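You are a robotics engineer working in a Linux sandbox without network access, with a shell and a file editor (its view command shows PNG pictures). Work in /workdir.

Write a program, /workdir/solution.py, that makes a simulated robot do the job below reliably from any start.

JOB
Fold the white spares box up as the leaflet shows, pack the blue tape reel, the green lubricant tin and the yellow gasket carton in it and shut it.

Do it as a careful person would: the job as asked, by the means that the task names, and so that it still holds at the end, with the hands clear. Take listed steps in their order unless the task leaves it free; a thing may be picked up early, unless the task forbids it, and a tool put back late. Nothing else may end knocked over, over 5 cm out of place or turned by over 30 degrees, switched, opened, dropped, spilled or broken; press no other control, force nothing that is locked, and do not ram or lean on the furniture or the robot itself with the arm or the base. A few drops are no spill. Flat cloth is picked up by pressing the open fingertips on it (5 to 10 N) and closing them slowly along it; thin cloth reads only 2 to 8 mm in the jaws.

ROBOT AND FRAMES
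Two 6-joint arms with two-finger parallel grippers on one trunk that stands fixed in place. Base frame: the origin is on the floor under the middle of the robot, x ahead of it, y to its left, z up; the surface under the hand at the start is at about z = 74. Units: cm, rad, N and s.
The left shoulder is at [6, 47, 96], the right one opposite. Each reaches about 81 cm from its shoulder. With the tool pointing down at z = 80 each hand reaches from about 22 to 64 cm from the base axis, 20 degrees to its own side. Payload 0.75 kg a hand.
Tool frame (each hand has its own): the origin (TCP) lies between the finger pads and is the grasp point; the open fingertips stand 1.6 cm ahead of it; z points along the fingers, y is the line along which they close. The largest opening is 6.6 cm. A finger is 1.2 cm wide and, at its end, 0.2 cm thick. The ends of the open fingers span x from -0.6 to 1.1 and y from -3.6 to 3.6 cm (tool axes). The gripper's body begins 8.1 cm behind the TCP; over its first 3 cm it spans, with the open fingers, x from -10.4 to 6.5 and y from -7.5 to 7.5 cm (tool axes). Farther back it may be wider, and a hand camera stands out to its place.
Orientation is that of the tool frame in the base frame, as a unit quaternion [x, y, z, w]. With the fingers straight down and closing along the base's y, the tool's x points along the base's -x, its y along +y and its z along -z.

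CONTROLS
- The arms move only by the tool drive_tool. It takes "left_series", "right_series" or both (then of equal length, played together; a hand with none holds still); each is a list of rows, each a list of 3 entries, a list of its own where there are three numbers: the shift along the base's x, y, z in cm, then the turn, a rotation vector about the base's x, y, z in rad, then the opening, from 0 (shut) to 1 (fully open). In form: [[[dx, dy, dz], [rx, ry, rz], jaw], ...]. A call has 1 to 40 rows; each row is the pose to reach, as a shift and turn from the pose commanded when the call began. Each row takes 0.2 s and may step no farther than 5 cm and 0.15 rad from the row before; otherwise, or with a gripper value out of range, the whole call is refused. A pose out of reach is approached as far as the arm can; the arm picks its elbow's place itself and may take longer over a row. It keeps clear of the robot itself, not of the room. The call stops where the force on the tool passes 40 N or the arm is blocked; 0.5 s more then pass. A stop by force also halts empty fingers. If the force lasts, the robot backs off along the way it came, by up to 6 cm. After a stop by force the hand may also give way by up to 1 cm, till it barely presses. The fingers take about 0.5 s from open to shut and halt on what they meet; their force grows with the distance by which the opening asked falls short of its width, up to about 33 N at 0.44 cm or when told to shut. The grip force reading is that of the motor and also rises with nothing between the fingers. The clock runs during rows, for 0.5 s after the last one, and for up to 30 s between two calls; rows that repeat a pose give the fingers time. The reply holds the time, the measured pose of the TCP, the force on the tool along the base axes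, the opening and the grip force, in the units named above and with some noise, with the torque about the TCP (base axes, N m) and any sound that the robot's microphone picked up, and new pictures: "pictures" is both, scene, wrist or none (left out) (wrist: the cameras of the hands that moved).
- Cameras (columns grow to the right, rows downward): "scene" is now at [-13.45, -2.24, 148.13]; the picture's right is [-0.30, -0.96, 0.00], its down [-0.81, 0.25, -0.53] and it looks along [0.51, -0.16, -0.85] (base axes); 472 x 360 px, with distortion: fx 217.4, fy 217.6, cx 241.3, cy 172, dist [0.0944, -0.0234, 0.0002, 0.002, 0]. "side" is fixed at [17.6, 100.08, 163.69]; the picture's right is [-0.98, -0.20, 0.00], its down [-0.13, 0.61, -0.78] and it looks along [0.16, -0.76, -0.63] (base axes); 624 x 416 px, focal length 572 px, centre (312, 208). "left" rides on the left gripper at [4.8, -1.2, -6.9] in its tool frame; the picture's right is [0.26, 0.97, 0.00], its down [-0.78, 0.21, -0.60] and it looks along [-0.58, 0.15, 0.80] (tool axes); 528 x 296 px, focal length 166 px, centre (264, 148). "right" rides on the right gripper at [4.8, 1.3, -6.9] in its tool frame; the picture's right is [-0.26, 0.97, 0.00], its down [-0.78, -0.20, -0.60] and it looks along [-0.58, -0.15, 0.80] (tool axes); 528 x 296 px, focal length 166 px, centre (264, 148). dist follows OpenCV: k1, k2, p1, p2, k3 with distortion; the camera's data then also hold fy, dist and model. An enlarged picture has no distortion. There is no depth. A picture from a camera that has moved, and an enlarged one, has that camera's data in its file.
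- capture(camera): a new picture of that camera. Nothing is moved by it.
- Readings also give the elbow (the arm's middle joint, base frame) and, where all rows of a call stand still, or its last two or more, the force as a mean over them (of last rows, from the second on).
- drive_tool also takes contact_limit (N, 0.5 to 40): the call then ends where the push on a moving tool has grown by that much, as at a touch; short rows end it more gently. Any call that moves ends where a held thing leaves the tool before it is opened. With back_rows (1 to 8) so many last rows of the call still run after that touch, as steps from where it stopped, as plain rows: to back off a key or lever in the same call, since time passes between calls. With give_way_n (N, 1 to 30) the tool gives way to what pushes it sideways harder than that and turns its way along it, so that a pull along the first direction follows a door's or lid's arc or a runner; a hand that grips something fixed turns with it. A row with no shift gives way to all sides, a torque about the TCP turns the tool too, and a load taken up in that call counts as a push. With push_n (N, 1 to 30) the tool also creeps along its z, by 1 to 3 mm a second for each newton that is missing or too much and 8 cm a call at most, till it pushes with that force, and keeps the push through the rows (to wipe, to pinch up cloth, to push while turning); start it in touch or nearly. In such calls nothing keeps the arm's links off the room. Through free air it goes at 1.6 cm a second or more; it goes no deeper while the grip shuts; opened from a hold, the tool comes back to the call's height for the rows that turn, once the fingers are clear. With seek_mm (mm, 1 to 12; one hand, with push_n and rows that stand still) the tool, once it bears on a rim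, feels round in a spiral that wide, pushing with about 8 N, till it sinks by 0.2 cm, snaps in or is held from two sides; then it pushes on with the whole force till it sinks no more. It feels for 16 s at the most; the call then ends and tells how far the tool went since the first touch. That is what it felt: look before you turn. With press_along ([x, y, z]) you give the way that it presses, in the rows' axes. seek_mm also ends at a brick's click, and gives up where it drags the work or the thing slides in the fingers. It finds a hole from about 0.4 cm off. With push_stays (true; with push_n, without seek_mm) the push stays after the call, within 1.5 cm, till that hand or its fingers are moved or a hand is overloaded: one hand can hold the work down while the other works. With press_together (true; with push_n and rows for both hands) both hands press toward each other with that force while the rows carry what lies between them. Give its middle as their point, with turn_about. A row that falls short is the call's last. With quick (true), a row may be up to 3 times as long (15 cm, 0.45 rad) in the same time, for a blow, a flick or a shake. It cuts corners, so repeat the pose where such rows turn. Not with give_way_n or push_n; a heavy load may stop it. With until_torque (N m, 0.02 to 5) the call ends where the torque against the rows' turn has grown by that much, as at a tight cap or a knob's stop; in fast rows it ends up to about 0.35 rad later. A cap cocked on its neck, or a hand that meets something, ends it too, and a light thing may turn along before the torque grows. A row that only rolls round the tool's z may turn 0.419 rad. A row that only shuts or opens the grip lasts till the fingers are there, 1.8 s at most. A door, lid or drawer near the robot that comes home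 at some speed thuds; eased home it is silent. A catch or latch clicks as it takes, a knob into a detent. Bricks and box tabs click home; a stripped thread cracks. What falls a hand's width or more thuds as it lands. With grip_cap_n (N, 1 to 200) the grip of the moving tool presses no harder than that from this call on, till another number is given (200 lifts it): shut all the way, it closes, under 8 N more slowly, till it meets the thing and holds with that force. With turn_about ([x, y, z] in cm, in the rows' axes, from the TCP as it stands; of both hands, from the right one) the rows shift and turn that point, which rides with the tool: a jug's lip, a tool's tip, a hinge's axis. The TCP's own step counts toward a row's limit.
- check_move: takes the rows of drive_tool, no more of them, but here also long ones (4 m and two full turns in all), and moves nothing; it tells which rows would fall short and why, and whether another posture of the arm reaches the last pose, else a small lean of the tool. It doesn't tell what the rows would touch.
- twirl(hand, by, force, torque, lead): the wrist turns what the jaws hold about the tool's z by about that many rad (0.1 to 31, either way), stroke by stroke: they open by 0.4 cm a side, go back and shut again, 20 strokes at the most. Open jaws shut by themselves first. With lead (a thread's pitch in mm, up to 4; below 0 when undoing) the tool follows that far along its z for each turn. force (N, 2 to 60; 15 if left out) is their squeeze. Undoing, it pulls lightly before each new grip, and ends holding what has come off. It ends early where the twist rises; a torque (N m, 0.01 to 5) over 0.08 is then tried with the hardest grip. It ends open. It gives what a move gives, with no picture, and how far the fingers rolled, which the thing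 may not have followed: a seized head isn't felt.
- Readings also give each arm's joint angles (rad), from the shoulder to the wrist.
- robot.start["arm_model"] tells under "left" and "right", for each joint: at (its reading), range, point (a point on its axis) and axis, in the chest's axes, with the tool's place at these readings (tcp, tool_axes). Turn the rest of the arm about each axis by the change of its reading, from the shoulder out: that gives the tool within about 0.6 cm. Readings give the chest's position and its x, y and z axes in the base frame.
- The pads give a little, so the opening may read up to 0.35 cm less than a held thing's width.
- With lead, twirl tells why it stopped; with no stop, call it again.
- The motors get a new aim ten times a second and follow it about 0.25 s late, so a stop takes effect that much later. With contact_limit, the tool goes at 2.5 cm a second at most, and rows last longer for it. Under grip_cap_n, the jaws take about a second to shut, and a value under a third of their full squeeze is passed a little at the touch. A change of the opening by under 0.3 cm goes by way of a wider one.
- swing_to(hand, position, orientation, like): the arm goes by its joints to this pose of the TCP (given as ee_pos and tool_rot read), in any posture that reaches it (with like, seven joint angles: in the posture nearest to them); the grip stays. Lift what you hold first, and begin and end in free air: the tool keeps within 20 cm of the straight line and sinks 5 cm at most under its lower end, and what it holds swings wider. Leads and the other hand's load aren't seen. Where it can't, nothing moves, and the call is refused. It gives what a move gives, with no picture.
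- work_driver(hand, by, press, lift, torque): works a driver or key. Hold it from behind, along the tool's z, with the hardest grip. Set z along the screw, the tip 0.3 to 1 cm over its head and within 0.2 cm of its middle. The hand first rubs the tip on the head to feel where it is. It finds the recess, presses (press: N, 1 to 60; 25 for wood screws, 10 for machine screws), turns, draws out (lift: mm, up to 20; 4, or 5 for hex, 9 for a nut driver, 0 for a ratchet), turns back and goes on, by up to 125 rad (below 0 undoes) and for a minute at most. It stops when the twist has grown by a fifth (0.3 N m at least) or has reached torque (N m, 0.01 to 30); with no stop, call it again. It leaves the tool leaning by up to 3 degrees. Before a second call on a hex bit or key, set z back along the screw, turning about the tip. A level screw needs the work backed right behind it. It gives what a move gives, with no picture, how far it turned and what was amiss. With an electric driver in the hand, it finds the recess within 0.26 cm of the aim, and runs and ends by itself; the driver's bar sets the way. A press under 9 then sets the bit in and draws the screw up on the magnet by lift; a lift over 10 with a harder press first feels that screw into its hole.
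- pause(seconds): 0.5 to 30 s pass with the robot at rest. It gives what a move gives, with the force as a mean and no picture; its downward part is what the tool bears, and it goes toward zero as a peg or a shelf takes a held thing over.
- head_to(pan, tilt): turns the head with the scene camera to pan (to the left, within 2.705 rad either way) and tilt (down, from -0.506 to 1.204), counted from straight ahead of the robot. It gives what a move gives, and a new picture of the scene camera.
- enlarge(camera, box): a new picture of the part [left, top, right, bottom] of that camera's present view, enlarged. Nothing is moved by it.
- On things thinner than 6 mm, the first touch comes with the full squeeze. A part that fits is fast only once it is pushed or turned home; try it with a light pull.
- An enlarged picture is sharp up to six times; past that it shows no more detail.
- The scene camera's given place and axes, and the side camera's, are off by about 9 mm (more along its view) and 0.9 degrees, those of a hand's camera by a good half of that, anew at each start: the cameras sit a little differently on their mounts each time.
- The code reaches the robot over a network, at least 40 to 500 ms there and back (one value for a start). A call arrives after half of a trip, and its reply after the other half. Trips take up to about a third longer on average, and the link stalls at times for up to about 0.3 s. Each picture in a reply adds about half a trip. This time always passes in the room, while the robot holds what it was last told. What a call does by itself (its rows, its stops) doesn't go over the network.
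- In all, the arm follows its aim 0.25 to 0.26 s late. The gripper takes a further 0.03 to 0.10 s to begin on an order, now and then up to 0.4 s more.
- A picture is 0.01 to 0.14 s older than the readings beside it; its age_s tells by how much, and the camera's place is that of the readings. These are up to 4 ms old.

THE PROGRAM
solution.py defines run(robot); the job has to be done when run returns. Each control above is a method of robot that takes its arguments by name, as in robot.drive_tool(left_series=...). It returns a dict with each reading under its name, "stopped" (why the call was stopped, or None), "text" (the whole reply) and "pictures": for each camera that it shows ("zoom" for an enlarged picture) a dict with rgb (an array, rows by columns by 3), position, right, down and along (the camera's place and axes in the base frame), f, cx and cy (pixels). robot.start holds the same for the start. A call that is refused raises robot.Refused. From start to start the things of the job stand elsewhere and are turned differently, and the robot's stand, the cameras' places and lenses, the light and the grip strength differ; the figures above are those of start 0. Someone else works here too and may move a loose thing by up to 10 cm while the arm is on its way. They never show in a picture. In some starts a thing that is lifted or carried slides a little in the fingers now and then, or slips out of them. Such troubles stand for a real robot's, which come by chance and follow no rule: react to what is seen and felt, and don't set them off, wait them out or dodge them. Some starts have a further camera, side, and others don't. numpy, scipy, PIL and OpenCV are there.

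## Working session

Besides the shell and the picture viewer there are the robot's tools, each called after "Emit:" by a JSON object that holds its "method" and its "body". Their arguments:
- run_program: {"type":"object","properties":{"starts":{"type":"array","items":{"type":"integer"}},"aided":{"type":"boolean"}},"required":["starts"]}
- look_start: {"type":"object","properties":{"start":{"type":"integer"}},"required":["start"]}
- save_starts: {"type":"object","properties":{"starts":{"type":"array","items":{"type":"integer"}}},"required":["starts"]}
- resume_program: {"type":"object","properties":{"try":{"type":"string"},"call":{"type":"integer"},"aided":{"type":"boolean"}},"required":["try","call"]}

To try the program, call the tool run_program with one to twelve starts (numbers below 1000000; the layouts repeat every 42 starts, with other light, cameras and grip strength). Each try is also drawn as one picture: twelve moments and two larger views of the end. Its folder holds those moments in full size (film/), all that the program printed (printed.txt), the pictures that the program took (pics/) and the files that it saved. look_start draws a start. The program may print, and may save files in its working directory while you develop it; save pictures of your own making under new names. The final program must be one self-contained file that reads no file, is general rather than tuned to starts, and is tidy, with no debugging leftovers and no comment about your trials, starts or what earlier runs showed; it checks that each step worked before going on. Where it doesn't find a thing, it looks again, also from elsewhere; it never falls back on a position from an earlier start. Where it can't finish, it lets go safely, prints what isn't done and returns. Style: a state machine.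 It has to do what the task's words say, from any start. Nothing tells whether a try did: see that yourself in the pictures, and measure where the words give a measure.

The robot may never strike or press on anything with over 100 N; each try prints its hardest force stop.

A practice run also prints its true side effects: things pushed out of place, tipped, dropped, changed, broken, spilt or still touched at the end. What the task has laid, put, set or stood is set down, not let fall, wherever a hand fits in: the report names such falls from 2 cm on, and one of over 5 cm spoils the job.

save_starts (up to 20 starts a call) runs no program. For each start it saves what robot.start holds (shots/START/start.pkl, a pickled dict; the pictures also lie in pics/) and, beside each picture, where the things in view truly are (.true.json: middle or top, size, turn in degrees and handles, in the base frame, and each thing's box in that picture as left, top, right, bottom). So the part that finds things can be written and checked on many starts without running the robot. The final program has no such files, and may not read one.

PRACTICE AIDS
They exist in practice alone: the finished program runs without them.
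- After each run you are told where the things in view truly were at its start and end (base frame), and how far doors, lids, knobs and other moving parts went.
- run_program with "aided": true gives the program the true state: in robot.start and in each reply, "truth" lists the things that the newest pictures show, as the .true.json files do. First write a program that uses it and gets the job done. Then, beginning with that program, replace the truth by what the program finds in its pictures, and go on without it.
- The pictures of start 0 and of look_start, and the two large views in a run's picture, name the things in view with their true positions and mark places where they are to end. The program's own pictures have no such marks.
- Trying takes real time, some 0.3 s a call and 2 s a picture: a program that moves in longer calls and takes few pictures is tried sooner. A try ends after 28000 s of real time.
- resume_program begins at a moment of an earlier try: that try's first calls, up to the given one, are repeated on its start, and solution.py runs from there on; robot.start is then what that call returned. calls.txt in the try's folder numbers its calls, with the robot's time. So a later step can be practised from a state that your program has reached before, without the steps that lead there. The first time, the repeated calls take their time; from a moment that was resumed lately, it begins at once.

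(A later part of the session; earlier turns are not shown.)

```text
truly, at the start (base frame, cm): white spares box middle [31.6, 19.6, 74.1], turned -87.0 degrees; blue tape reel middle [40.8, -0.9, 74.8], turned 171.0 degrees; white spares box inside top [31.7, 19.6, 74.3], turned -87.0 degrees; green lubricant tin middle [51.4, -4.4, 74.9], turned -152.0 degrees; yellow gasket carton middle [59.9, 5.0, 74.9], turned -22.0 degrees; white spares box left back ear middle [38.9, 31.4, 74.1], turned to 0.0 degrees (shut 90.0, open 0.0); white spares box left lid wing middle [46.8, 30.8, 74.1], turned to 0.0 degrees (shut 90.0, open 0.0); blue valve cap middle [45.0, 46.8, 75.7], turned -90.0 degrees; black thumb knob middle [37.8, 46.8, 74.9], turned -90.0 degrees; black diffuser middle [36.1, -19.2, 75.2], turned -90.0 degrees; white spares box left side middle [30.9, 30.9, 74.1], turned to 0.0 degrees (shut 90.0, open 0.0); blue valve cap middle [51.8, 46.8, 75.7], turned -90.0 degrees; black diffuser middle [27.3, -19.2, 75.2], turned -90.0 degrees; white spares box back wall middle [39.6, 20.1, 74.1], turned to -0.0 degrees (shut 90.0, open 0.0); black diffuser middle [44.9, -19.2, 75.2], turned -90.0 degrees; blue valve cap middle [45.0, 53.2, 75.7], turned -90.0 degrees
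truly, at the end (base frame, cm): white spares box middle [31.6, 19.6, 74.1], turned -87.0 degrees; blue tape reel middle [57.0, -37.4, 74.8], turned 169.0 degrees; white spares box inside top [31.7, 19.6, 74.3], turned -87.0 degrees; green lubricant tin middle [32.7, -38.4, 74.9], turned 141.0 degrees; yellow gasket carton middle [51.2, -4.0, 74.9], turned -49.0 degrees; cream impeller middle [27.3, -28.0, 75.0], turned -90.0 degrees; cream impeller middle [36.1, -28.0, 75.0], turned -73.0 degrees; black thumb knob middle [37.8, 46.8, 74.9], turned -90.0 degrees; white spares box left side middle [30.9, 30.9, 74.1], turned to 0.0 degrees (shut 90.0, open 0.0); clamp bridge middle [30.8, 50.0, 74.7], turned 0.0 degrees; white spares box left back ear middle [38.9, 31.4, 74.1], turned to 0.0 degrees (shut 90.0, open 0.0); blue valve cap middle [45.0, 46.8, 75.7], turned -90.0 degrees; clamp bridge middle [25.3, 50.0, 74.7], turned 0.0 degrees; white spares box left front ear middle [22.6, 30.4, 74.1], turned to -0.0 degrees (shut 90.0, open 0.0); black diffuser middle [27.3, -19.2, 75.2], turned -90.0 degrees; black diffuser middle [36.1, -19.2, 75.2], turned -90.0 degrees
truly, parts that move: white spares box left back ear turns from 90 (shut) to 0 (open) degrees: 0 at the start, 0 to 0 on the way, 0 at the end; white spares box left lid wing turns from 90 (shut) to 0 (open) degrees: 0 at the start, 0 to 0 on the way, 0 at the end; white spares box left side turns from 90 (shut) to 0 (open) degrees: 0 at the start, 0 to 0 on the way, 0 at the end; white spares box back wall turns from 90 (shut) to 0 (open) degrees: -0 at the start, -0 to -0 on the way, -0 at the end; white spares box right side turns from 90 (shut) to 0 (open) degrees: 0 at the start, 0 to 0 on the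 way, 0 at the end; white spares box right back ear turns from 90 (shut) to 0 (open) degrees: 0 at the start, 0 to 0 on the way, 0 at the end; white spares box right front ear turns from 90 (shut) to 0 (open) degrees: -0 at the start, -0 to -0 on the way, -0 at the end; white spares box right lid wing turns from 90 (shut) to 0 (open) degrees: 0 at the start, 0 to 0 on the way, 0 at the end
clear real 325 survey1 clear14

start 159: the program ran to its end; ended at 1099 s after 559 calls; force stops 0; side effects: none; picture: runs/115_start159/film.png
truly, at the start (base frame, cm): white spares box middle [40.0, 14.1, 74.1], turned -61.0 degrees; blue tape reel middle [34.7, -14.5, 74.8], turned 7.0 degrees; white spares box inside top [40.1, 14.2, 74.3], turned -61.0 degrees; green lubricant tin middle [55.7, 0.9, 74.9], turned -40.0 degrees; yellow gasket carton middle [43.7, -8.1, 74.9], turned 113.0 degrees; black diffuser middle [36.1, -29.2, 75.2], turned -90.0 degrees; black diffuser middle [44.9, -29.2, 75.2], turned -90.0 degrees; white spares box right front ear middle [38.3, 0.2, 74.1], turned to -0.0 degrees (shut 90.0, open 0.0); black diffuser middle [27.3, -29.2, 75.2], turned -90.0 degrees; black diffuser middle [53.7, -29.2, 75.2], turned -90.0 degrees; white spares box right side middle [45.5, 4.3, 74.1], turned to 0.0 degrees (shut 90.0, open 0.0); cream impeller middle [36.1, -38.0, 75.0], turned -73.0 degrees; cream impeller middle [44.9, -38.0, 75.0], turned -56.0 degrees; white spares box inner wall middle [28.6, 7.7, 74.1], turned to 0.0 degrees (shut 90.0, open 0.0); white spares box wall top middle [30.8, 8.9, 74.1], turned to -0.0 degrees (shut 90.0, open 0.0); white spares box front wall middle [32.9, 10.2, 74.1], turned to -0.0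 degrees (shut 90.0, open 0.0)
truly, at the end (base frame, cm): white spares box middle [33.9, 8.7, 74.1], turned 2.0 degrees; blue tape reel middle [34.3, -18.5, 74.8], turned 5.0 degrees; white spares box inside top [33.9, 8.8, 74.3], turned 2.0 degrees; green lubricant tin middle [56.2, -20.2, 74.9], turned -96.0 degrees; yellow gasket carton middle [48.9, -15.6, 74.9], turned 102.0 degrees; black diffuser middle [36.1, -29.2, 75.2], turned -90.0 degrees; black diffuser middle [27.3, -29.2, 75.2], turned -90.0 degrees; clamp bridge middle [30.8, 40.0, 74.7], turned 0.0 degrees; cream impeller middle [36.1, -38.0, 75.0], turned -73.0 degrees; cream impeller middle [27.3, -38.0, 75.0], turned -90.0 degrees; black thumb knob middle [37.8, 36.8, 74.9], turned -90.0 degrees; black thumb knob middle [37.8, 43.2, 74.9], turned -90.0 degrees; clamp bridge middle [25.3, 40.0, 74.7], turned 0.0 degrees; blue valve cap middle [45.0, 36.8, 75.7], turned -90.0 degrees; black diffuser middle [44.9, -29.2, 75.2], turned -90.0 degrees; blue valve cap middle [45.0, 43.2, 75.7], turned -90.0 degrees
truly, parts that move: white spares box right front ear turns from 90 (shut) to 0 (open) degrees: -0 at the start, -72.2 to 158.6 on the way, 89.5 at the end; white spares box right side turns from 90 (shut) to 0 (open) degrees: 0 at the start, 0 to 158.7 on the way, 90.3 at the end; white spares box inner wall turns from 90 (shut) to 0 (open) degrees: 0 at the start, -0.7 to 109.3 on the way, 89.1 at the end; white spares box wall top turns from 90 (shut) to 0 (open) degrees: -0 at the start, -0 to 98 on the way, 89.9 at the end; white spares box front wall turns from 90 (shut) to 0 (open) degrees: -0 at the start, -0.3 to 90.6 on the way, 89.3 at the end; white spares box left back ear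 turns from 90 (shut) to 0 (open) degrees: 0 at the start, -73.1 to 155.1 on the way, 84.2 at the end; white spares box left side turns from 90 (shut) to 0 (open) degrees: 0 at the start, 0 to 159 on the way, 90.3 at the end; white spares box left lid wing turns from 90 (shut) to 0 (open) degrees: 0 at the start, 0 to 0.4 on the way, 0.3 at the end
back real 1107

start 11: the program ran to its end; ended at 1228 s after 637 calls; force stops 0; side effects: none; picture: runs/115_start11/film.png
truly, at the start (base frame, cm): white spares box middle [31.6, 15.2, 74.1], turned -51.0 degrees; blue tape reel middle [37.3, -7.3, 74.8], turned -149.0 degrees; white spares box inside top [31.7, 15.4, 74.3], turned -51.0 degrees; green lubricant tin middle [54.7, 4.9, 74.9], turned 111.0 degrees; yellow gasket carton middle [50.3, -3.8, 74.9], turned -81.0 degrees; white spares box lid middle [43.8, 25.1, 74.1], turned to -0.0 degrees (shut 90.0, open 0.0); white spares box back wall middle [37.9, 20.3, 74.1], turned to -0.0 degrees (shut 90.0, open 0.0); white spares box right front ear middle [32.3, 1.3, 74.1], turned to -0.0 degrees (shut 90.0, open 0.0); white spares box left lid wing middle [37.5, 33.2, 74.1], turned to 0.0 degrees (shut 90.0, open 0.0); white spares box lid flap middle [49.3, 29.5, 74.1], turned to 0.0 degrees (shut 90.0, open 0.0); white spares box left back ear middle [30.8, 29.1, 74.1], turned to 0.0 degrees (shut 90.0, open 0.0); blue valve cap middle [45.0, 41.8, 75.7], turned -90.0 degrees; white spares box right lid wing middle [50.4, 17.2, 74.1], turned to 0.0 degrees (shut 90.0, open 0.0); black thumb knob middle [37.8, 41.8, 74.9], turned -90.0 degrees; white spares box inner wall middle [21.5, 7.1, 74.1], turned to -0.0 degrees (shut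 90.0, open 0.0); white spares box wall top middle [23.4, 8.6, 74.1], turned to -0.0 degrees (shut 90.0, open 0.0)
truly, at the end (base frame, cm): white spares box middle [36.5, 3.4, 74.2], turned 3.0 degrees; blue tape reel middle [49.8, -14.8, 74.8], turned -165.0 degrees; white spares box inside top [36.5, 3.5, 74.3], turned 3.0 degrees; green lubricant tin middle [31.7, -17.1, 74.9], turned 82.0 degrees; yellow gasket carton middle [58.3, -16.8, 74.9], turned -96.0 degrees; black thumb knob middle [37.8, 41.8, 74.9], turned -90.0 degrees; clamp bridge middle [30.8, 45.0, 74.7], turned 0.0 degrees; cream impeller middle [36.1, -33.0, 75.0], turned -73.0 degrees; cream impeller middle [27.3, -33.0, 75.0], turned -90.0 degrees; clamp bridge middle [25.3, 45.0, 74.7], turned 0.0 degrees; black diffuser middle [36.1, -24.2, 75.2], turned -90.0 degrees; blue valve cap middle [45.0, 41.8, 75.7], turned -90.0 degrees; black thumb knob middle [37.8, 48.2, 74.9], turned -90.0 degrees; black diffuser middle [27.3, -24.2, 75.2], turned -90.0 degrees; cream impeller middle [44.9, -33.0, 75.0], turned -56.0 degrees; blue valve cap middle [45.0, 48.2, 75.7], turned -90.0 degrees
truly, parts that move: white spares box lid turns from 90 (shut) to 0 (open) degrees: -0 at the start, -0.3 to 1.1 on the way, -0.1 at the end; white spares box back wall turns from 90 (shut) to 0 (open) degrees: -0 at the start, -0.3 to 4.5 on the way, -0 at the end; white spares box right front ear turns from 90 (shut) to 0 (open) degrees: -0 at the start, -76.8 to 159.5 on the way, 89.6 at the end; white spares box left lid wing turns from 90 (shut) to 0 (open) degrees: 0 at the start, 0 to 1.3 on the way, 0.9 at the end; white spares box lid flap turns from 90 (shut) to 0 (open) degrees: 0 at the start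, 0 to 0 on the way, 0 at the end; white spares box left back ear turns from 90 (shut) to 0 (open) degrees: 0 at the start, -71 to 155.9 on the way, 81.3 at the end; white spares box right lid wing turns from 90 (shut) to 0 (open) degrees: 0 at the start, 0 to 0.1 on the way, 0.1 at the end; white spares box inner wall turns from 90 (shut) to 0 (open) degrees: -0 at the start, -0 to 119.2 on the way, 89.3 at the end
back real 1177

start 163: the program ran to its end; ended at 1166 s after 561 calls; force stops 0; side effects: none; picture: runs/115_start163/film.png
truly, at the start (base frame, cm): white spares box middle [37.7, 15.0, 74.1], turned -103.0 degrees; blue tape reel middle [43.0, -5.5, 74.8], turned -3.0 degrees; white spares box inside top [37.9, 14.9, 74.3], turned -103.0 degrees; green lubricant tin middle [54.4, -5.9, 74.9], turned 70.0 degrees; yellow gasket carton middle [35.0, -5.0, 74.9], turned -55.0 degrees; white spares box right back ear middle [43.1, 2.2, 74.1], turned to 0.0 degrees (shut 90.0, open 0.0); black diffuser middle [36.1, -29.2, 75.2], turned -90.0 degrees; white spares box right side middle [35.3, 3.9, 74.1], turned to 0.0 degrees (shut 90.0, open 0.0); black diffuser middle [44.9, -29.2, 75.2], turned -90.0 degrees; white spares box left side middle [40.2, 26.0, 74.1], turned to 0.0 degrees (shut 90.0, open 0.0); white spares box front wall middle [29.8, 16.7, 74.1], turned to -0.0 degrees (shut 90.0, open 0.0); white spares box right lid wing middle [51.0, 1.5, 74.1], turned to 0.0 degrees (shut 90.0, open 0.0); white spares box left front ear middle [32.1, 27.8, 74.1], turned to -0.0 degrees (shut 90.0, open 0.0); white spares box wall top middle [27.4, 17.2, 74.1], turned to -0.0 degrees (shut 90.0, open 0.0); white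 spares box back wall middle [45.6, 13.2, 74.1], turned to -0.0 degrees (shut 90.0, open 0.0); white spares box left back ear middle [48.0, 24.2, 74.1], turned to 0.0 degrees (shut 90.0, open 0.0)
truly, at the end (base frame, cm): white spares box middle [33.7, 8.2, 74.2], turned 0.0 degrees; blue tape reel middle [52.9, -18.2, 74.8], turned -19.0 degrees; white spares box inside top [33.7, 8.3, 74.3], turned 0.0 degrees; green lubricant tin middle [35.0, -20.1, 74.9], turned 114.0 degrees; yellow gasket carton middle [43.9, -18.1, 74.9], turned -77.0 degrees; black diffuser middle [27.3, -29.2, 75.2], turned -90.0 degrees; black diffuser middle [36.1, -29.2, 75.2], turned -90.0 degrees; clamp bridge middle [30.8, 40.0, 74.7], turned 0.0 degrees; black thumb knob middle [37.8, 36.8, 74.9], turned -90.0 degrees; cream impeller middle [27.3, -38.0, 75.0], turned -90.0 degrees; cream impeller middle [36.1, -38.0, 75.0], turned -73.0 degrees; black thumb knob middle [37.8, 43.2, 74.9], turned -90.0 degrees; clamp bridge middle [25.3, 40.0, 74.7], turned 0.0 degrees; blue valve cap middle [45.0, 36.8, 75.7], turned -90.0 degrees; white spares box lid flap middle [33.9, 30.9, 74.1], turned to -0.0 degrees (shut 90.0, open 0.0); blue valve cap middle [45.0, 43.2, 75.7], turned -90.0 degrees
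truly, parts that move: white spares box right back ear turns from 90 (shut) to 0 (open) degrees: 0 at the start, -69 to 157.4 on the way, 84.8 at the end; white spares box right side turns from 90 (shut) to 0 (open) degrees: 0 at the start, 0 to 157.7 on the way, 89.9 at the end; white spares box left side turns from 90 (shut) to 0 (open) degrees: 0 at the start, 0 to 159.4 on the way, 90 at the end; white spares box front wall turns from 90 (shut) to 0 (open) degrees: -0 at the start, -0.3 to 90.6 on the way, 89.3 at the end; white spares box right lid wing turns from 90 (shut) to 0 (open) degrees: 0 at the start, 0 to 0.2 on the way, 0.2 at the end; white spares box left front ear turns from 90 (shut) to 0 (open) degrees: -0 at the start, -74.4 to 159.1 on the way, 89.5 at the end; white spares box wall top turns from 90 (shut) to 0 (open) degrees: -0 at the start, -0 to 98.1 on the way, 90.5 at the end; white spares box back wall turns from 90 (shut) to 0 (open) degrees: -0 at the start, -0.3 to 1.8 on the way, 0 at the end
back real 1151

start 16: the program ran to its end; ended at 1483 s after 708 calls; force stops 0; side effects: none; picture: runs/115_start16/film.png
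truly, at the start (base frame, cm): white spares box middle [30.3, 27.7, 74.1], turned -81.0 degrees; blue tape reel middle [27.8, 4.7, 74.8], turned -117.0 degrees; white spares box inside top [30.4, 27.8, 74.3], turned -81.0 degrees; green lubricant tin middle [56.5, 4.7, 74.9], turned 93.0 degrees; yellow gasket carton middle [39.1, 8.1, 74.9], turned -109.0 degrees; black diffuser middle [36.1, -14.2, 75.2], turned -90.0 degrees; black diffuser middle [27.3, -14.2, 75.2], turned -90.0 degrees; black diffuser middle [44.9, -14.2, 75.2], turned -90.0 degrees; white spares box right side middle [32.0, 16.5, 74.1], turned to 0.0 degrees (shut 90.0, open 0.0); white spares box right back ear middle [39.9, 17.8, 74.1], turned to 0.0 degrees (shut 90.0, open 0.0); white spares box right front ear middle [23.9, 15.3, 74.1], turned to -0.0 degrees (shut 90.0, open 0.0); cream impeller middle [36.1, -23.0, 75.0], turned -73.0 degrees; black diffuser middle [53.7, -14.2, 75.2], turned -90.0 degrees; white spares box left side middle [28.5, 38.9, 74.1], turned to 0.0 degrees (shut 90.0, open 0.0); white spares box left back ear middle [36.4, 40.1, 74.1], turned to 0.0 degrees (shut 90.0, open 0.0); cream impeller middle [27.3, -23.0, 75.0], turned -90.0 degrees
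truly, at the end (base frame, cm): white spares box middle [35.3, 5.6, 74.2], turned 12.0 degrees; blue tape reel middle [30.2, -30.9, 74.8], turned -111.0 degrees; white spares box inside top [35.3, 5.8, 74.3], turned 12.0 degrees; green lubricant tin middle [57.4, -31.6, 74.9], turned 10.0 degrees; yellow gasket carton middle [31.7, -40.5, 74.9], turned -113.0 degrees; cream impeller middle [36.1, -23.0, 75.0], turned -73.0 degrees; cream impeller middle [27.3, -23.0, 75.0], turned -90.0 degrees; white spares box lid flap middle [30.6, 27.8, 74.2], turned to -0.0 degrees (shut 90.0, open 0.0); black thumb knob middle [37.8, 51.8, 74.9], turned -90.0 degrees; clamp bridge middle [30.8, 55.0, 74.7], turned 0.0 degrees; blue valve cap middle [45.0, 51.8, 75.7], turned -90.0 degrees; cream impeller middle [44.9, -23.0, 75.0], turned -56.0 degrees; clamp bridge middle [25.3, 55.0, 74.7], turned 0.0 degrees; white spares box lid middle [32.1, 20.9, 74.2], turned to 0.0 degrees (shut 90.0, open 0.0); white spares box right lid wing middle [42.1, 23.3, 74.2], turned to 0.1 degrees (shut 90.0, open 0.0); black diffuser middle [27.3, -14.2, 75.2], turned -90.0 degrees
truly, parts that move: white spares box right side turns from 90 (shut) to 0 (open) degrees: 0 at the start, 0 to 160 on the way, 91.8 at the end; white spares box right back ear turns from 90 (shut) to 0 (open) degrees: 0 at the start, -76.4 to 154.1 on the way, 85.1 at the end; white spares box right front ear turns from 90 (shut) to 0 (open) degrees: -0 at the start, -76.4 to 158.3 on the way, 89.6 at the end; white spares box left side turns from 90 (shut) to 0 (open) degrees: 0 at the start, -0.1 to 159 on the way, 90.5 at the end; white spares box left back ear turns from 90 (shut) to 0 (open) degrees: 0 at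 the start, -73.2 to 152.5 on the way, 83.4 at the end; white spares box left front ear turns from 90 (shut) to 0 (open) degrees: -0 at the start, -73.2 to 157.4 on the way, 89.6 at the end; white spares box back wall turns from 90 (shut) to 0 (open) degrees: -0 at the start, -0.2 to 2.5 on the way, -0 at the end; white spares box left lid wing turns from 90 (shut) to 0 (open) degrees: 0 at the start, 0 to 0.3 on the way, 0.2 at the end
back real 1464

start 3: the program ran to its end; ended at 1502 s after 628 calls; force stops 0; side effects: none; picture: runs/115_start3/film.png
truly, at the start (base frame, cm): white spares box middle [32.8, 17.7, 74.1], turned -125.0 degrees; blue tape reel middle [57.0, -2.9, 74.8], turned -54.0 degrees; white spares box inside top [32.9, 17.6, 74.3], turned -125.0 degrees; green lubricant tin middle [48.5, -11.7, 74.9], turned 4.0 degrees; yellow gasket carton middle [31.1, -4.1, 74.9], turned -154.0 degrees; white spares box back wall middle [39.4, 13.1, 74.1], turned to -0.0 degrees (shut 90.0, open 0.0); white spares box left side middle [39.2, 27.0, 74.1], turned to 0.0 degrees (shut 90.0, open 0.0); white spares box left back ear middle [45.8, 22.4, 74.1], turned to 0.0 degrees (shut 90.0, open 0.0); black diffuser middle [36.1, -24.2, 75.2], turned -90.0 degrees; white spares box right lid wing middle [39.9, 0.2, 74.1], turned to 0.0 degrees (shut 90.0, open 0.0); white spares box front wall middle [26.1, 22.3, 74.1], turned to -0.0 degrees (shut 90.0, open 0.0); black diffuser middle [27.3, -24.2, 75.2], turned -90.0 degrees; white spares box left front ear middle [32.4, 31.7, 74.1], turned to -0.0 degrees (shut 90.0, open 0.0); white spares box right back ear middle [32.9, 3.9, 74.1], turned to 0.0 degrees (shut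 90.0, open 0.0); white spares box wall top middle [24.1, 23.8, 74.1], turned to -0.0 degrees (shut 90.0, open 0.0); white spares box lid middle [45.6, 8.8, 74.1], turned to -0.0 degrees (shut 90.0, open 0.0)
truly, at the end (base frame, cm): white spares box middle [34.1, 8.2, 74.2], turned 0.0 degrees; blue tape reel middle [57.6, -17.2, 74.8], turned -105.0 degrees; white spares box inside top [34.1, 8.3, 74.3], turned 0.0 degrees; green lubricant tin middle [31.0, -17.2, 74.9], turned 14.0 degrees; yellow gasket carton middle [32.3, -39.9, 74.9], turned -158.0 degrees; black thumb knob middle [37.8, 41.8, 74.9], turned -90.0 degrees; clamp bridge middle [30.8, 45.0, 74.7], turned 0.0 degrees; cream impeller middle [36.1, -33.0, 75.0], turned -73.0 degrees; cream impeller middle [27.3, -33.0, 75.0], turned -90.0 degrees; clamp bridge middle [25.3, 45.0, 74.7], turned 0.0 degrees; black diffuser middle [36.1, -24.2, 75.2], turned -90.0 degrees; black diffuser middle [27.3, -24.2, 75.2], turned -90.0 degrees; black thumb knob middle [37.8, 48.2, 74.9], turned -90.0 degrees; blue valve cap middle [45.0, 41.8, 75.7], turned -90.0 degrees; white spares box lid flap middle [34.1, 30.9, 74.2], turned to -0.0 degrees (shut 90.0, open 0.0); cream impeller middle [44.9, -33.0, 75.0], turned -56.0 degrees
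truly, parts that move: white spares box back wall turns from 90 (shut) to 0 (open) degrees: -0 at the start, -0.6 to 1.3 on the way, -0 at the end; white spares box left side turns from 90 (shut) to 0 (open) degrees: 0 at the start, 0 to 159.3 on the way, 91.7 at the end; white spares box left back ear turns from 90 (shut) to 0 (open) degrees: 0 at the start, -74.1 to 157.6 on the way, 84 at the end; white spares box right lid wing turns from 90 (shut) to 0 (open) degrees: 0 at the start, 0 to 0.2 on the way, 0.2 at the end; white spares box front wall turns from 90 (shut) to 0 (open) degrees: -0 at the start, -0.3 to 90.6 on the way, 89.3 at the end; white spares box left front ear turns from 90 (shut) to 0 (open) degrees: -0 at the start, -74.2 to 159.6 on the way, 89.6 at the end; white spares box right back ear turns from 90 (shut) to 0 (open) degrees: 0 at the start, -74 to 154.2 on the way, 85.5 at the end; white spares box wall top turns from 90 (shut) to 0 (open) degrees: -0 at the start, -0 to 89.5 on the way, 89.5 at the end
back real 1493
```

```bash
cd /workdir; for f in $(ls -d runs/115_*); do grep -v price $f/log.txt | grep -v '^\[-[0-9]' | awk -v F=$f '/pair roll the front/{p=1;print "--",F;next} p&&(/ w /||/SOUND/||/STOP/||/Could/||/see /){print}' | sed -E 's/ t [0-9]+ / /; s/e[0-9]+,[0-9]+ edge//; s/ +/ /g; s/sideR.*front/front/' | cut -c1-120; done
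```

```text
-- runs/115_start11
pinch0 r [-5.72 1.69] [-3.72 1.69] F [-4. 5.] w 2.0 ff 24.5 f88.5 t96.4 i61.9 [-3.77 0.68]
lifted r [-4.99 2.3 ] [-3.7 2.32] F [-1. 2.] w 1.29 ff 19.0 f88.9 t74.6 i96.3 [-4.64 0.66]
 r [-7.08 1.58] [-3.84 0.5 ] F [-4. 2.] w 3.41 ff 5.0 f87.7 t74.9 i83.9 [-3.84 0.94]
pinch-18 r [-6. 1.07] [-4.56 0.6 ] F [3. 5.] w 1.52 ff 25.0 f90.6 t60.2 i119.2 [-5.29 0.73]
ease r [-5.67 0.77] [-4.21 0.33] F [-1. 12.] w 1.53 ff 16.1 f90.6 t62.7 i116.9 [-5.29 0.71]
 see 563 ([34.9, 7.2, 74.2], 2.0, 0) sideL 92 earFR 89 earFL 89 front 52 top 56 inner 66
 l [2.36 2.27] [2.36 2.28] F [-1. 5.] w 0.21 ff 25.0 f52.2 t55.5 i66.5 [-4.33 4.58]
 l [-3.09 2.31] [-3.09 2.32] F [8. 4.] w 0.2 ff 24.5 f52.2 t55.5 i66.5 [-4.33 4.58]
 see 577 ([36.2, 1.7, 74.1], 3.0, 0) 
-- runs/115_start11
pinch0 r [-5.4 1.49] [-4.53 1.49] F [0. 7.] w 0.87 ff 17.5 f90.0 t69.8 i110.3 [-5.3 0.64]
twist-8 r [-5.37 1.57] [-4.44 1.45] F [-9. 8.] w 0.93 ff 20.0 f90.6 t78.0 i102.4 [-5.29 0.54]
 SOUND 609 heard: click, click
twist-15 r [-5.26 1.84] [-4.16 1.56] F [-6. 10.] w 1.14 ff 24.5 f90.6 t79.5 i101.0 [-5.29 0.52]
twist-22 r [-5.34 2.02] [-3.99 1.54] F [-10. 10.] w 1.43 ff 25.3 f90.6 t79.8 i100.6 [-5.28 0.52]
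 see 619 ([36.5, 3.6, 74.1], 3.0, 0) front 89 top 79 inner 100
 r [-5.5 4.7] [-5.5 4.7] F [-0. 10.] w 0.0 ff 19.8 f89.5 t79.4 i99.5 [-5.19 0.54]
 r [-5.52 4.56] [-5.52 4.56] F [ 2. 16.] w 0.0 ff 19.7 f89.4 t82.1 i96.9 [-5.19 0.51]
 r [-5.53 4.55] [-5.53 4.55] F [ 6. 22.] w 0.0 ff 20.2 f89.4 t89.7 i89.3 [-5.18 0.42]
 see 637 ([36.5, 3.4, 74.2], 3.0, 0) front 89 top 90 inner 89
-- runs/115_start14
pinch0 r [-5.51 1.37] [-4.69 1.37] F [-3. 6.] w 0.82 ff 33.2 f90.0 t69.4 i110.7 [-5.3 0.64]
twist-8 r [-5.57 1.41] [-4.64 1.29] F [-7. 9.] w 0.93 ff 33.1 f90.6 t77.9 i102.5 [-5.29 0.54]
 SOUND 559 heard: click, click
twist-15 r [-5.37 1.94] [-4.29 1.68] F [-8. 12.] w 1.11 ff 32.9 f90.6 t80.3 i100.2 [-5.29 0.51]
twist-22 r [-5.52 2.03] [-4.18 1.55] F [-9. 12.] w 1.43 ff 32.8 f90.6 t81.4 i99.1 [-5.29 0.5 ]
 see 569 ([35.9, 4.0, 74.1], 2.0, 0) earFR 90 earFL 90 front 89 top 81 inner 98
 r [-5.66 4.59] [-5.66 4.59] F [-1. 9.] w 0.0 ff 25.4 f89.4 t81.3 i97.6 [-5.18 0.52]
 r [-5.62 4.59] [-5.62 4.59] F [ 2. 15.] w 0.0 ff 26.1 f89.4 t84.1 i94.9 [-5.19 0.49]
 r [-5.63 4.48] [-5.63 4.48] F [ 2. 21.] w 0.0 ff 25.3 f89.3 t90.3 i88.7 [-5.18 0.42]
 see 587 ([35.8, 3.8, 74.1], 2.0, 0) front 89 top 90 inner 89
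-- runs/115_start141
 r [-6.18 1.43] [-3.45 1.43] F [3. 1.] w 2.73 ff 2.9 f89.8 t98.0 i51.1 [-3.18 0.9 ]
pinch0 r [-6.03 1.25] [-3.96 1.25] F [1. 4.] w 2.07 ff 29.2 f88.6 t93.6 i65.9 [-3.85 0.67]
lifted r [-5.32 1.87] [-4.5 1.88] F [-1. 1.] w 0.82 ff 32.2 f89.8 t74.9 i105.4 [-5.3 0.58]
 SOUND 618 heard: click, click
twist-8 r [-5.81 1.33] [-4.9 1.21] F [-9. 9.] w 0.92 ff 32.8 f90.6 t79.7 i100.8 [-5.29 0.52]
twist-15 r [-5.48 1.93] [-4.46 1.69] F [-10. 12.] w 1.04 ff 33.5 f90.6 t80.2 i100.3 [-5.29 0.52]
twist-22 r [-5.43 2.23] [-4.09 1.71] F [-10. 13.] w 1.44 ff 34.0 f90.6 t81.0 i99.6 [-5.3 0.51]
 see 630 ([35.5, 3.7, 74.1], 3.0, 0) earFR 90 front 89 top 81 inner 98
 r [-5.43 4.75] [-5.43 4.75] F [-0. 10.] w 0.02 ff 25.0 f89.4 t80.9 i98.0 [-5.18 0.52]
 r [-5.38 4.64] [-5.38 4.64] F [ 1. 17.] w 0.02 ff 24.9 f89.4 t89.2 i89.9 [-5.19 0.43]
 r [-5.49 4.51] [-5.49 4.51] F [-3. 22.] w 0.02 ff 24.7 f89.3 t90.0 i89.0 [-5.18 0.42]
 see 648 ([35.4, 3.5, 74.2], 3.0, 0) front 89 top 90 inner 89
-- runs/115_start159
pinch0 r [-5.49 1.04] [-4.64 1.03] F [-2. 5.] w 0.85 ff 18.4 f90.0 t70.9 i109.3 [-5.3 0.63]
twist-8 r [-5.56 1.03] [-4.65 0.91] F [-8. 8.] w 0.92 ff 33.1 f90.6 t77.9 i102.6 [-5.3 0.54]
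 SOUND 530 heard: click, click
twist-15 r [-5.35 1.71] [-4.33 1.46] F [-11. 13.] w 1.05 ff 33.0 f90.6 t80.5 i100.0 [-5.29 0.51]
twist-22 r [-5.43 1.85] [-4.09 1.39] F [-7. 14.] w 1.41 ff 33.3 f90.6 t81.6 i99.0 [-5.3 0.5]
 see 541 ([33.9, 8.6, 74.1], 2.0, 0) front 89 top 81 inner 98
 l [-5.61 4.79] [-5.61 4.79] F [ 0. 10.] w 0.0 ff 25.2 f89.7 t81.4 i97.6 [-5.19 0.51]
 l [-5.56 4.69] [-5.56 4.69] F [-1. 16.] w 0.0 ff 25.7 f90.6 t88.6 i90.5 [-5.18 0.42]
 l [-5.54 4.61] [-5.54 4.61] F [-2. 23.] w 0.0 ff 25.1 f90.6 t90.0 i89.0 [-5.18 0.4 ]
 see 559 ([33.9, 8.7, 74.1], 2.0, 0) front 89 top 90 inner 89
-- runs/115_start16
pinch0 r [-6.08 1.33] [-4.08 1.32] F [-2. 7.] w 2.0 ff 27.6 f88.5 t91.1 i69.5 [-3.92 0.68]
lifted r [-5.4 1.71] [-4.55 1.71] F [1. 1.] w 0.85 ff 30.2 f89.8 t73.7 i106.6 [-5.3 0.6]
 SOUND 678 heard: click, click
twist-8 r [-5.7 1.28] [-4.8 1.17] F [-5. 10.] w 0.91 ff 31.6 f90.6 t79.8 i100.7 [-5.29 0.52]
twist-15 r [-5.9 1.38] [-4.72 1.08] F [-9. 12.] w 1.22 ff 30.9 f90.6 t80.6 i100.0 [-5.3 0.51]
twist-22 r [-6.03 1.53] [-4.5 0.95] F [-9. 13.] w 1.64 ff 30.7 f90.6 t81.2 i99.3 [-5.29 0.5 ]
 see 690 ([35.4, 5.5, 74.1], 12.0, 0) earFL 90 front 89 top 81 inner 98
 l [-5.28 4.45] [-5.28 4.45] F [-1. 10.] w 0.02 ff 24.2 f89.4 t81.2 i97.8 [-5.19 0.52]
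 l [-5.28 4.39] [-5.28 4.39] F [-1. 15.] w 0.02 ff 23.8 f89.4 t87.8 i91.3 [-5.19 0.44]
 l [-5.27 4.36] [-5.27 4.36] F [-2. 22.] w 0.02 ff 24.5 f89.5 t91.2 i87.9 [-5.19 0.4 ]
 see 708 ([35.3, 5.6, 74.2], 12.0, 0) front 89 top 91 inner 88
-- runs/115_start163
 STOP 521 stopped in row 6 (right hand): the held thing left the tool; the commanded pose is now the measured one
 r [-6.36 2.07] [-3.59 2.1 ] F [-6. 7.] w 2.77 ff 3.9 f90.6 t98.1 i41.9 [-2.65 1.23]
pinch0 r [-6.02 1.97] [-4.15 1.97] F [-8. 8.] w 1.87 ff 25.6 f89.8 t97.1 i59.3 [-3.64 0.67]
lifted r [-5.27 2.35] [-3.56 2.39] F [0. 2.] w 1.71 ff 23.7 f88.5 t95.0 i63.8 [-3.8 0.68]
 r [-7.24 1.45] [-3.89 0.31] F [-8. 1.] w 3.54 ff 1.3 f87.9 t84.6 i72.6 [-3.71 0.87]
pinch-18 r [-6.07 1.19] [-4.62 0.72] F [3. 8.] w 1.52 ff 25.7 f90.6 t69.0 i111.0 [-5.29 0.64]
ease r [-6.06 1.14] [-4.6 0.68] F [-6. 17.] w 1.53 ff 14.4 f90.6 t74.3 i106.0 [-5.29 0.58]
 see 545 ([33.9, 7.9, 74.1], 0.0, 0) earFR 90 earFL 90 front 90 top 77 inner 102
 SOUND 550 heard: click, click
 l [-5.4 4.56] [-5.4 4.56] F [-0. 12.] w 0.0 ff 20.0 f89.6 t81.5 i97.4 [-5.18 0.51]
 l [-5.34 4.45] [-5.34 4.45] F [-1. 18.] w 0.0 ff 20.8 f90.2 t88.9 i90.1 [-5.18 0.42]
 l [-5.36 4.5 ] [-5.36 4.5 ] F [-4. 24.] w 0.0 ff 19.9 f90.3 t90.5 i88.5 [-5.18 0.4 ]
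 see 561 ([33.7, 8.2, 74.2], 0.0, 0) front 89 top 90 inner 88
-- runs/115_start2
pinch0 r [-5.34 1.04] [-4.52 1.03] F [-1. 5.] w 0.82 ff 23.8 f90.0 t70.7 i109.5 [-5.3 0.63]
twist-8 r [-5.46 1.07] [-4.55 0.95] F [-6. 7.] w 0.92 ff 26.9 f90.6 t78.2 i102.3 [-5.29 0.54]
 SOUND 779 heard: click, click
twist-15 r [-5.16 1.66] [-4.1 1.41] F [-9. 13.] w 1.09 ff 33.5 f90.6 t79.8 i100.7 [-5.29 0.52]
twist-22 r [-5.25 2. ] [-3.84 1.45] F [-8. 14.] w 1.51 ff 32.9 f90.6 t80.7 i99.8 [-5.29 0.51]
 see 790 ([33.4, 4.9, 74.1], 3.0, 0) sideL 90 earFR 90 earFL 90 front 89 top 81 inner 98
 r [-5.47 4.8 ] [-5.47 4.8 ] F [ 2. 13.] w 0.0 ff 26.2 f89.4 t84.7 i94.3 [-5.19 0.48]
 r [-5.49 4.8 ] [-5.49 4.8 ] F [ 1. 18.] w 0.0 ff 25.8 f89.3 t90.1 i88.9 [-5.18 0.42]
 r [-5.5 4.69] [-5.5 4.69] F [ 3. 26.] w 0.0 ff 25.4 f89.3 t90.5 i88.6 [-5.19 0.41]
 see 806 ([33.4, 4.7, 74.2], 3.0, 0) front 89 top 90 inner 88
-- runs/115_start3
pinch0 r [-5.68 1.81] [-4.18 1.8 ] F [-5. 6.] w 1.5 ff 25.9 f90.1 t76.2 i90.8 [-4.36 0.67]
lifted r [-5.03 2.33] [-4.17 2.34] F [1. 2.] w 0.86 ff 30.7 f89.9 t71.2 i108.9 [-5.29 0.62]
 SOUND 597 heard: click, click
twist-8 r [-5.44 1.85] [-4.49 1.71] F [-11. 10.] w 0.96 ff 32.9 f90.6 t79.6 i100.9 [-5.29 0.52]
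twist-15 r [-5.36 2.13] [-4.27 1.86] F [-10. 11.] w 1.12 ff 33.3 f90.6 t80.1 i100.4 [-5.29 0.52]
twist-22 r [-5.48 2.12] [-4.18 1.7 ] F [-11. 11.] w 1.37 ff 33.4 f90.6 t80.2 i100.3 [-5.29 0.52]
 see 610 ([34.1, 8.1, 74.1], 0.0, 0) earFR 90 earFL 90 front 89 top 79 inner 100
 l [-5.27 4.6 ] [-5.27 4.6 ] F [1. 9.] w 0.01 ff 25.9 f89.5 t79.5 i99.4 [-5.19 0.54]
 l [-5.24 4.55] [-5.24 4.55] F [ 3. 17.] w 0.01 ff 25.4 f89.5 t82.8 i96.2 [-5.19 0.5 ]
 l [-5.27 4.44] [-5.27 4.44] F [ 1. 22.] w 0.01 ff 26.3 f89.4 t89.4 i89.7 [-5.19 0.42]
 see 628 ([34.1, 8.2, 74.2], 0.0, 0) front 89 top 90 inner 90
-- runs/115_start6
 STOP 613 stopped in row 3 (right hand): the held thing left the tool; the commanded pose is now the measured one
 STOP 614 stopped in row 2 (right hand): the held thing left the tool; the commanded pose is now the measured one
 r [-6.28 1.76] [-3.79 1.77] F [-7. 3.] w 2.49 ff 4.9 f88.3 t97.9 i52.3 [-3.27 0.93]
pinch0 r [-5.81 1.65] [-3.92 1.66] F [-0. 7.] w 1.89 ff 32.2 f88.6 t92.7 i67.2 [-3.87 0.67]
lifted r [-5.14 2.14] [-4.21 2.16] F [-3. 1.] w 0.93 ff 25.9 f89.7 t70.7 i107.0 [-5.13 0.64]
 SOUND 628 heard: click, click
twist-8 r [-5.43 1.74] [-4.5 1.62] F [-7. 9.] w 0.94 ff 26.2 f90.6 t79.5 i101.0 [-5.29 0.52]
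twist-15 r [-5.47 1.96] [-4.36 1.69] F [-5. 10.] w 1.14 ff 32.4 f90.6 t79.8 i100.7 [-5.29 0.52]
twist-22 r [-5.54 2.04] [-4.22 1.61] F [-10. 11.] w 1.39 ff 32.7 f90.6 t79.9 i100.6 [-5.29 0.52]
 see 641 ([34.6, 8.3, 74.1], 0.0, 0) earFR 90 front 89 top 80 inner 99
 l [-5.38 4.73] [-5.38 4.73] F [ 2. 12.] w 0.01 ff 22.9 f89.5 t82.4 i96.6 [-5.19 0.5 ]
 l [-5.33 4.58] [-5.33 4.58] F [-3. 18.] w 0.01 ff 23.8 f89.6 t89.7 i89.4 [-5.19 0.42]
 l [-5.29 4.6 ] [-5.29 4.6 ] F [-1. 24.] w 0.01 ff 23.2 f90.1 t91.0 i88.1 [-5.19 0.4 ]
 see 656 ([34.5, 8.5, 74.1], 0.0, 0) front 89 top 91 inner 88
-- runs/115_start9
 r [-6.52 1.56] [-4.01 1.58] F [-2. 3.] w 2.51 ff 3.1 f87.7 t86.0 i67.0 [-3.45 1. ]
pinch0 r [-5.84 1.54] [-4.4 1.55] F [0. 6.] w 1.44 ff 25.4 f89.8 t74.5 i94.7 [-4.52 0.66]
lifted r [-5.36 2. ] [-4.51 2.02] F [-1. 0.] w 0.85 ff 30.7 f90.0 t69.1 i110.9 [-5.29 0.65]
twist-8 r [-5.74 1.54] [-4.79 1.41] F [-8. 10.] w 0.96 ff 33.0 f90.6 t78.4 i102.1 [-5.29 0.54]
 SOUND 537 heard: click, click
twist-15 r [-5.72 1.87] [-4.6 1.6] F [-8. 12.] w 1.15 ff 33.4 f90.6 t79.7 i100.8 [-5.29 0.52]
twist-22 r [-5.85 1.97] [-4.41 1.41] F [-10. 12.] w 1.55 ff 32.4 f90.6 t79.8 i100.7 [-5.29 0.52]
 see 547 ([34.3, 5.1, 74.2], 5.0, 0) front 89 top 79 inner 100
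 r [-5.53 4.54] [-5.53 4.54] F [ 3. 12.] w 0.02 ff 26.0 f89.5 t78.9 i99.9 [-5.18 0.54]
 r [-5.55 4.54] [-5.55 4.54] F [ 0. 17.] w 0.02 ff 26.3 f89.4 t80.6 i98.4 [-5.19 0.53]
 r [-5.46 4.49] [-5.46 4.49] F [-0. 22.] w 0.02 ff 26.2 f89.3 t89.7 i89.4 [-5.19 0.42]
 see 565 ([34.3, 4.9, 74.2], 5.0, 0) front 89 top 90 inner 89
```

```bash
cd /workdir && grep -v '^\[-[0-9]' runs/115_start151/log.txt | awk '/^== front/{p=1} p' | cut -c1-170 | head -60; echo ......; grep -E "^== |Could" runs/115_start151/log.txt | tail -8
```

```text
== front call 554 t 1373 real 1213 spot [33.8  5.9  2.6  0. ]
      price None inf
      price [35.  2.  3.  0.] inf
      price [33.  2.  3.  0.] inf
      price [35.  4.  3.  0.] inf
      price [33.  4.  3.  0.] inf
      price [35.  0.  3.  0.] inf
      price [33.  0.  3.  0.] inf
      price [35.  2. 12.  0.] inf
      price [33.  2. 12.  0.] inf
      price [35.  4. 12.  0.] inf
      price [33.  4. 12.  0.] inf
      price [35.  0. 12.  0.] inf
      price [33.  0. 12.  0.] inf
Could not roll the front wall home: there is no spot at which the hands reach
== front call 554 t 1373 real 1214 spot [33.8  5.9  2.6  0. ]
      price None inf
      price [35.  2.  3.  0.] inf
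      price [33.  2.  3.  0.] inf
      price [35.  4.  3.  0.] inf
      price [33.  4.  3.  0.] inf
      price [35.  0.  3.  0.] inf
      price [33.  0.  3.  0.] inf
      price [35.  2. 12.  0.] inf
      price [33.  2. 12.  0.] inf
      price [35.  4. 12.  0.] inf
      price [33.  4. 12.  0.] inf
      price [35.  0. 12.  0.] inf
      price [33.  0. 12.  0.] inf
Could not roll the front wall home: there is no spot at which the hands reach
== front call 554 t 1373 real 1214 spot [33.8  5.9  2.6  0. ]
      price None inf
      price [35.  2.  3.  0.] inf
      price [33.  2.  3.  0.] inf
      price [35.  4.  3.  0.] inf
      price [33.  4.  3.  0.] inf
      price [35.  0.  3.  0.] inf
      price [33.  0.  3.  0.] inf
      price [35.  2. 12.  0.] inf
      price [33.  2. 12.  0.] inf
      price [35.  4. 12.  0.] inf
      price [33.  4. 12.  0.] inf
      price [35.  0. 12.  0.] inf
      price [33.  0. 12.  0.] inf
Could not roll the front wall home: there is no spot at which the hands reach
== front call 554 t 1373 real 1214 spot [33.8  5.9  2.6  0. ]
      price None inf
      price [35.  2.  3.  0.] inf
      price [33.  2.  3.  0.] inf
      price [35.  4.  3.  0.] inf
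      price [33.  4.  3.  0.] inf
      price [35.  0.  3.  0.] inf
      price [33.  0.  3.  0.] inf
      price [35.  2. 12.  0.] inf
      price [33.  2. 12.  0.] inf
      price [35.  4. 12.  0.] inf
      price [33.  4. 12.  0.] inf
      price [35.  0. 12.  0.] inf
      price [33.  0. 12.  0.] inf
Could not roll the front wall home: there is no spot at which the hands reach
......
== front call 554 t 1373 real 1221 spot [33.8  5.9  2.6  0. ]
Could not roll the front wall home: there is no spot at which the hands reach
== front call 554 t 1373 real 1221 spot [33.8  5.9  2.6  0. ]
Could not roll the front wall home: there is no spot at which the hands reach
== front call 554 t 1373 real 1222 spot [33.8  5.9  2.6  0. ]
Could not roll the front wall home: there is no spot at which the hands reach
== front call 554 t 1373 real 1222 spot [33.8  5.9  2.6  0. ]
Could not roll the front wall home: there is no spot at which the hands reach
```

```bash
cd /workdir && grep -v price runs/115_start155/log.txt | grep -v -E "track|VISION err|see " | cut -c1-190; echo; grep -B3 -A2 STOP runs/115_start2/log.txt | grep -v price | cut -c1-190 | head -50
```

```text
== survey call 0 t 0 real 0 spot None
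calibrated [1, 5, 5]
box [0.11 0.22 0.  ] [31.71 19.82 74.  ] -86.2 True
   thing blue tape reel [41.5  -0.48 74.  ] [0.12, 0.51, 0.51, 0.52] err [0.59 0.2 ] 0 local [20.9   8.43  0.  ]
   thing green lubricant tin [52.22 -3.98 74.  ] [0.09] err [0.71 0.2 ] 0 local [25.1 18.9  0. ]
   thing yellow gasket carton [60.06  5.45 74.  ] [0.1, 0.32, 0.22, 0.38] err [0.05 0.23] -3 local [16.21 27.34  0.  ]
== clear call 23 t 87 real 78 spot [ 31.7  19.8 -86.2   0. ]
   move blue tape reel right 3.1 [41.5  -0.48 74.  ] -> [ 57.5 -37.   74. ] spin -0.03 [ 0.12  0.17 -0.98]
   thing blue tape reel [40.9  -0.78 74.  ] [0.11] err [-0.  -0.1] 0 local [21.16  7.82  0.  ]
   thing blue tape reel [ 57.55 -37.01  74.  ] [0.13] err [0.44 0.17] 0 local [58.41 22.04  0.  ]
== clear call 46 t 127 real 107 spot [ 31.7  19.8 -86.2   0. ]
   move green lubricant tin right 5.3 [52.22 -3.98 74.  ] -> [ 33.5 -38.5  74. ] spin -1.15 [ 0.4   0.1  -0.91]
   thing green lubricant tin [52.03 -3.99 74.  ] [0.17] err [0.53 0.19] 0 local [25.08 18.72 -0.  ]
   thing green lubricant tin [ 33.44 -38.53  74.  ] [0.14] err [ 0.63 -0.35] 0 local [58.32 -2.1  -0.  ]
== clear call 69 t 172 real 138 spot [ 31.7  19.8 -86.2   0. ]
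   move yellow gasket carton left 15.8 [60.06  5.45 74.  ] -> [51.5 -4.  74. ] spin -0.19 [ 0.51 -0.24 -0.83]
Could not clear the work place: the yellow gasket carton is not where it was
== clear call 75 t 188 real 148 spot [ 31.7  19.8 -86.2   0. ]
   move yellow gasket carton left 15.6 [64.5  11.42 74.  ] -> [51.5 -4.  74. ] spin -0.3 [ 0.49 -0.28 -0.83]
   thing yellow gasket carton [64.5  11.42 74.  ] [0.61] err [0.09 0.2 ] -1 local [10.51 32.17 -0.  ]
   thing yellow gasket carton None [0.52, 0.41]
== clear call 95 t 222 real 173 spot [ 31.7  19.8 -86.2   0. ]
   move yellow gasket carton left 15.3 [51.36 -3.93 74.  ] -> [51.5 -4.  74. ] spin 0.0 [ 0.38 -0.41 -0.83]
Could not clear the work place: the yellow gasket carton is not where it was
== clear call 103 t 236 real 181 spot [ 31.7  19.8 -86.2   0. ]
   move yellow gasket carton left 15.3 [51.36 -3.92 74.  ] -> [51.5 -4.  74. ] spin 0.0 [ 0.38 -0.41 -0.83]
   thing yellow gasket carton [51.36 -3.92 74.  ] [0.5, 0.37] err [0.25 0.06] -1 local [24.96 18.05 -0.  ]
   thing yellow gasket carton None [0.5, 0.4]
== clear call 127 t 269 real 203 spot [ 31.7  19.8 -86.2   0. ]
   move yellow gasket carton left 15.2 [51.2  -3.94 74.  ] -> [51.5 -4.  74. ] spin 0.0 [ 0.37 -0.42 -0.83]
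Could not clear the work place: the yellow gasket carton is not where it was
== clear call 135 t 284 real 214 spot [ 31.7  19.8 -86.2   0. ]
   move yellow gasket carton left 15.2 [51.21 -3.95 74.  ] -> [51.5 -4.  74. ] spin 0.0 [ 0.37 -0.42 -0.83]
   thing yellow gasket carton [51.21 -3.95 74.  ] [0.5, 0.41] err [0.3  0.03] 0 local [24.98 17.9  -0.  ]
   thing yellow gasket carton None [0.51, 0.37]
== clear call 162 t 321 real 236 spot [ 31.7  19.8 -86.2   0. ]
   move yellow gasket carton left 15.2 [51.09 -3.86 74.  ] -> [51.5 -4.  74. ] spin 0.0 [ 0.37 -0.42 -0.83]
Could not clear the work place: the yellow gasket carton is not where it was
== clear call 170 t 336 real 245 spot [ 31.7  19.8 -86.2   0. ]
   move yellow gasket carton left 15.2 [51.08 -3.82 74.  ] -> [51.5 -4.  74. ] spin 0.0 [ 0.37 -0.42 -0.83]
   thing yellow gasket carton [51.08 -3.82 74.  ] [0.56, 0.4] err [0.27 0.06] 0 local [24.84 17.78 -0.  ]
   thing yellow gasket carton None [0.48, 0.41]
== clear call 197 t 372 real 267 spot [ 31.7  19.8 -86.2   0. ]
   move yellow gasket carton left 15.3 [51.36 -4.07 74.  ] -> [51.5 -4.  74. ] spin 0.0 [ 0.37 -0.42 -0.83]
Could not clear the work place: the yellow gasket carton is not where it was
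== clear call 205 t 387 real 276 spot [ 31.7  19.8 -86.2   0. ]
   move yellow gasket carton left 15.3 [51.37 -4.07 74.  ] -> [51.5 -4.  74. ] spin 0.0 [ 0.37 -0.42 -0.83]
   thing yellow gasket carton [51.37 -4.07 74.  ] [0.52, 0.38] err [0.26 0.  ] 0 local [25.12 18.05 -0.  ]
   thing yellow gasket carton None [0.49, 0.51]
== clear call 227 t 419 real 295 spot [ 31.7  19.8 -86.2   0. ]
   move yellow gasket carton left 15.3 [51.48 -3.72 74.  ] -> [51.5 -4.  74. ] spin -0.0 [ 0.36 -0.42 -0.83]
Could not clear the work place: the yellow gasket carton is not where it was
== clear call 235 t 433 real 304 spot [ 31.7  19.8 -86.2   0. ]
   move yellow gasket carton left 15.3 [51.48 -3.72 74.  ] -> [51.5 -4.  74. ] spin -0.0 [ 0.36 -0.42 -0.83]
   thing yellow gasket carton [51.48 -3.72 74.  ] [0.52, 0.37] err [ 0.27 -0.04] 0 local [24.77 18.18 -0.  ]
   thing yellow gasket carton None [0.5, 0.36]
Not done: clear the work place; fold the sides up; fold the ears in; crease the front wall; roll the front wall home; fold the back wall up; fold the wings in; fold the tuck flap in; pack th

== sides call 227 t 454 real 350 spot [ 35.2   4.8 -89.7   0. ]
   pair fold the sideR right [4.3 3.6 0.5 2.8] [ 0 -1  0] hold [-2.5   3.    0.43] [ 0.32 -0.19 -0.93] 5.0
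   STOP 240 stopped in row 7 (right hand): the force on the tool passed its limit at 45 N (the readings are from after the
   prise in 1.2 z-0.2 6:-0.1,1 12:-2.0,41
   STOP 248 stopped in row 7 (right hand): the force on the tool passed its limit at 43 N (the readings are from after the
   prise in 1.2 z-0.1 6:0.0,-1 12:-1.8,36
   STOP 256 stopped in row 7 (right hand): the force on the tool passed its limit at 44 N (the readings are from after the
   prise in 1.3 z-0.1 6:-0.1,1 12:-1.8,36
[52 r3.3 0.2][72 r3.3 0.2][89 r3.4 0.2][105 r3.2 0.2][119 r3.2 0.1][135 r3.2 0.1][147 r3.3 0.1][153 r3.3 0.1][157 r3.3 0.1]   track 11 0 0.86
--
   pair fold the sideR right [4.3 3.9 0.1 2.7] [-2 -1  0] hold [-5.    3.    0.43] [ 0.17  0.05 -0.98] 5.0
   prise in -0.1 z0.3 6:-0.1,1 12:-0.1,10 18:-0.8,33
   prise in -0.3 z0.3 6:-0.1,1 12:-0.2,14 18:-0.8,30
   STOP 310 stopped in row 6 (right hand): the force on the tool passed its limit at 46 N (the readings are from after the
   prise in 1.3 z-0.1 6:-0.0,-0 12:-1.6,33
[48 r3.3 0.2][67 r3.2 0.2][83 r3.4 0.2][100 r3.2 0.2][113 r3.3 0.1][128 r3.1 0.1][146 r3.3 0.1][150 r3.4 0.1][154 r3.3 0.1]   track 11 0 0.86
--
== front call 739 t 1589 real 1617 spot [32.9  2.3  2.6  0. ]
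   pair roll the front wall right [11.2  6.6  3.7  2. ] [-3 -1  6] hold [0.   3.4  0.43] [-0.33 -0.42 -0.85] 5.0
[-9.2  0.7] [-4.6  5.4] [-9.2  0.7] [-3. -3.  2.][-8.7  1.9] [-3.9  6.5] [-8.6  1.8] [ 1. -1. -4.][-7.7  2.9] [-3.3  7.1] [-8.   2.5] [-0. -5. -5.][-6.4  3.4] [-1.9  7.9] [-6.6  3.3] [-1. -6
[-3.4  2.1] [-3.5  2.7] [-6.2  2.2] [ 0. -1.  6.] r [-6.28  1.41] [-3.59  1.39] F [-5.  4.] t 1662 w 2.69 ff 0.7 f88.4 t97.5 i56.9  e90,90 edge [-3.53  0.79]
pinch0 r [-5.34  1.04] [-4.52  1.03] F [-1.  5.] t 1667 w 0.82 ff 23.8 f90.0 t70.7 i109.5  e90,90 edge [-5.3   0.63]
```

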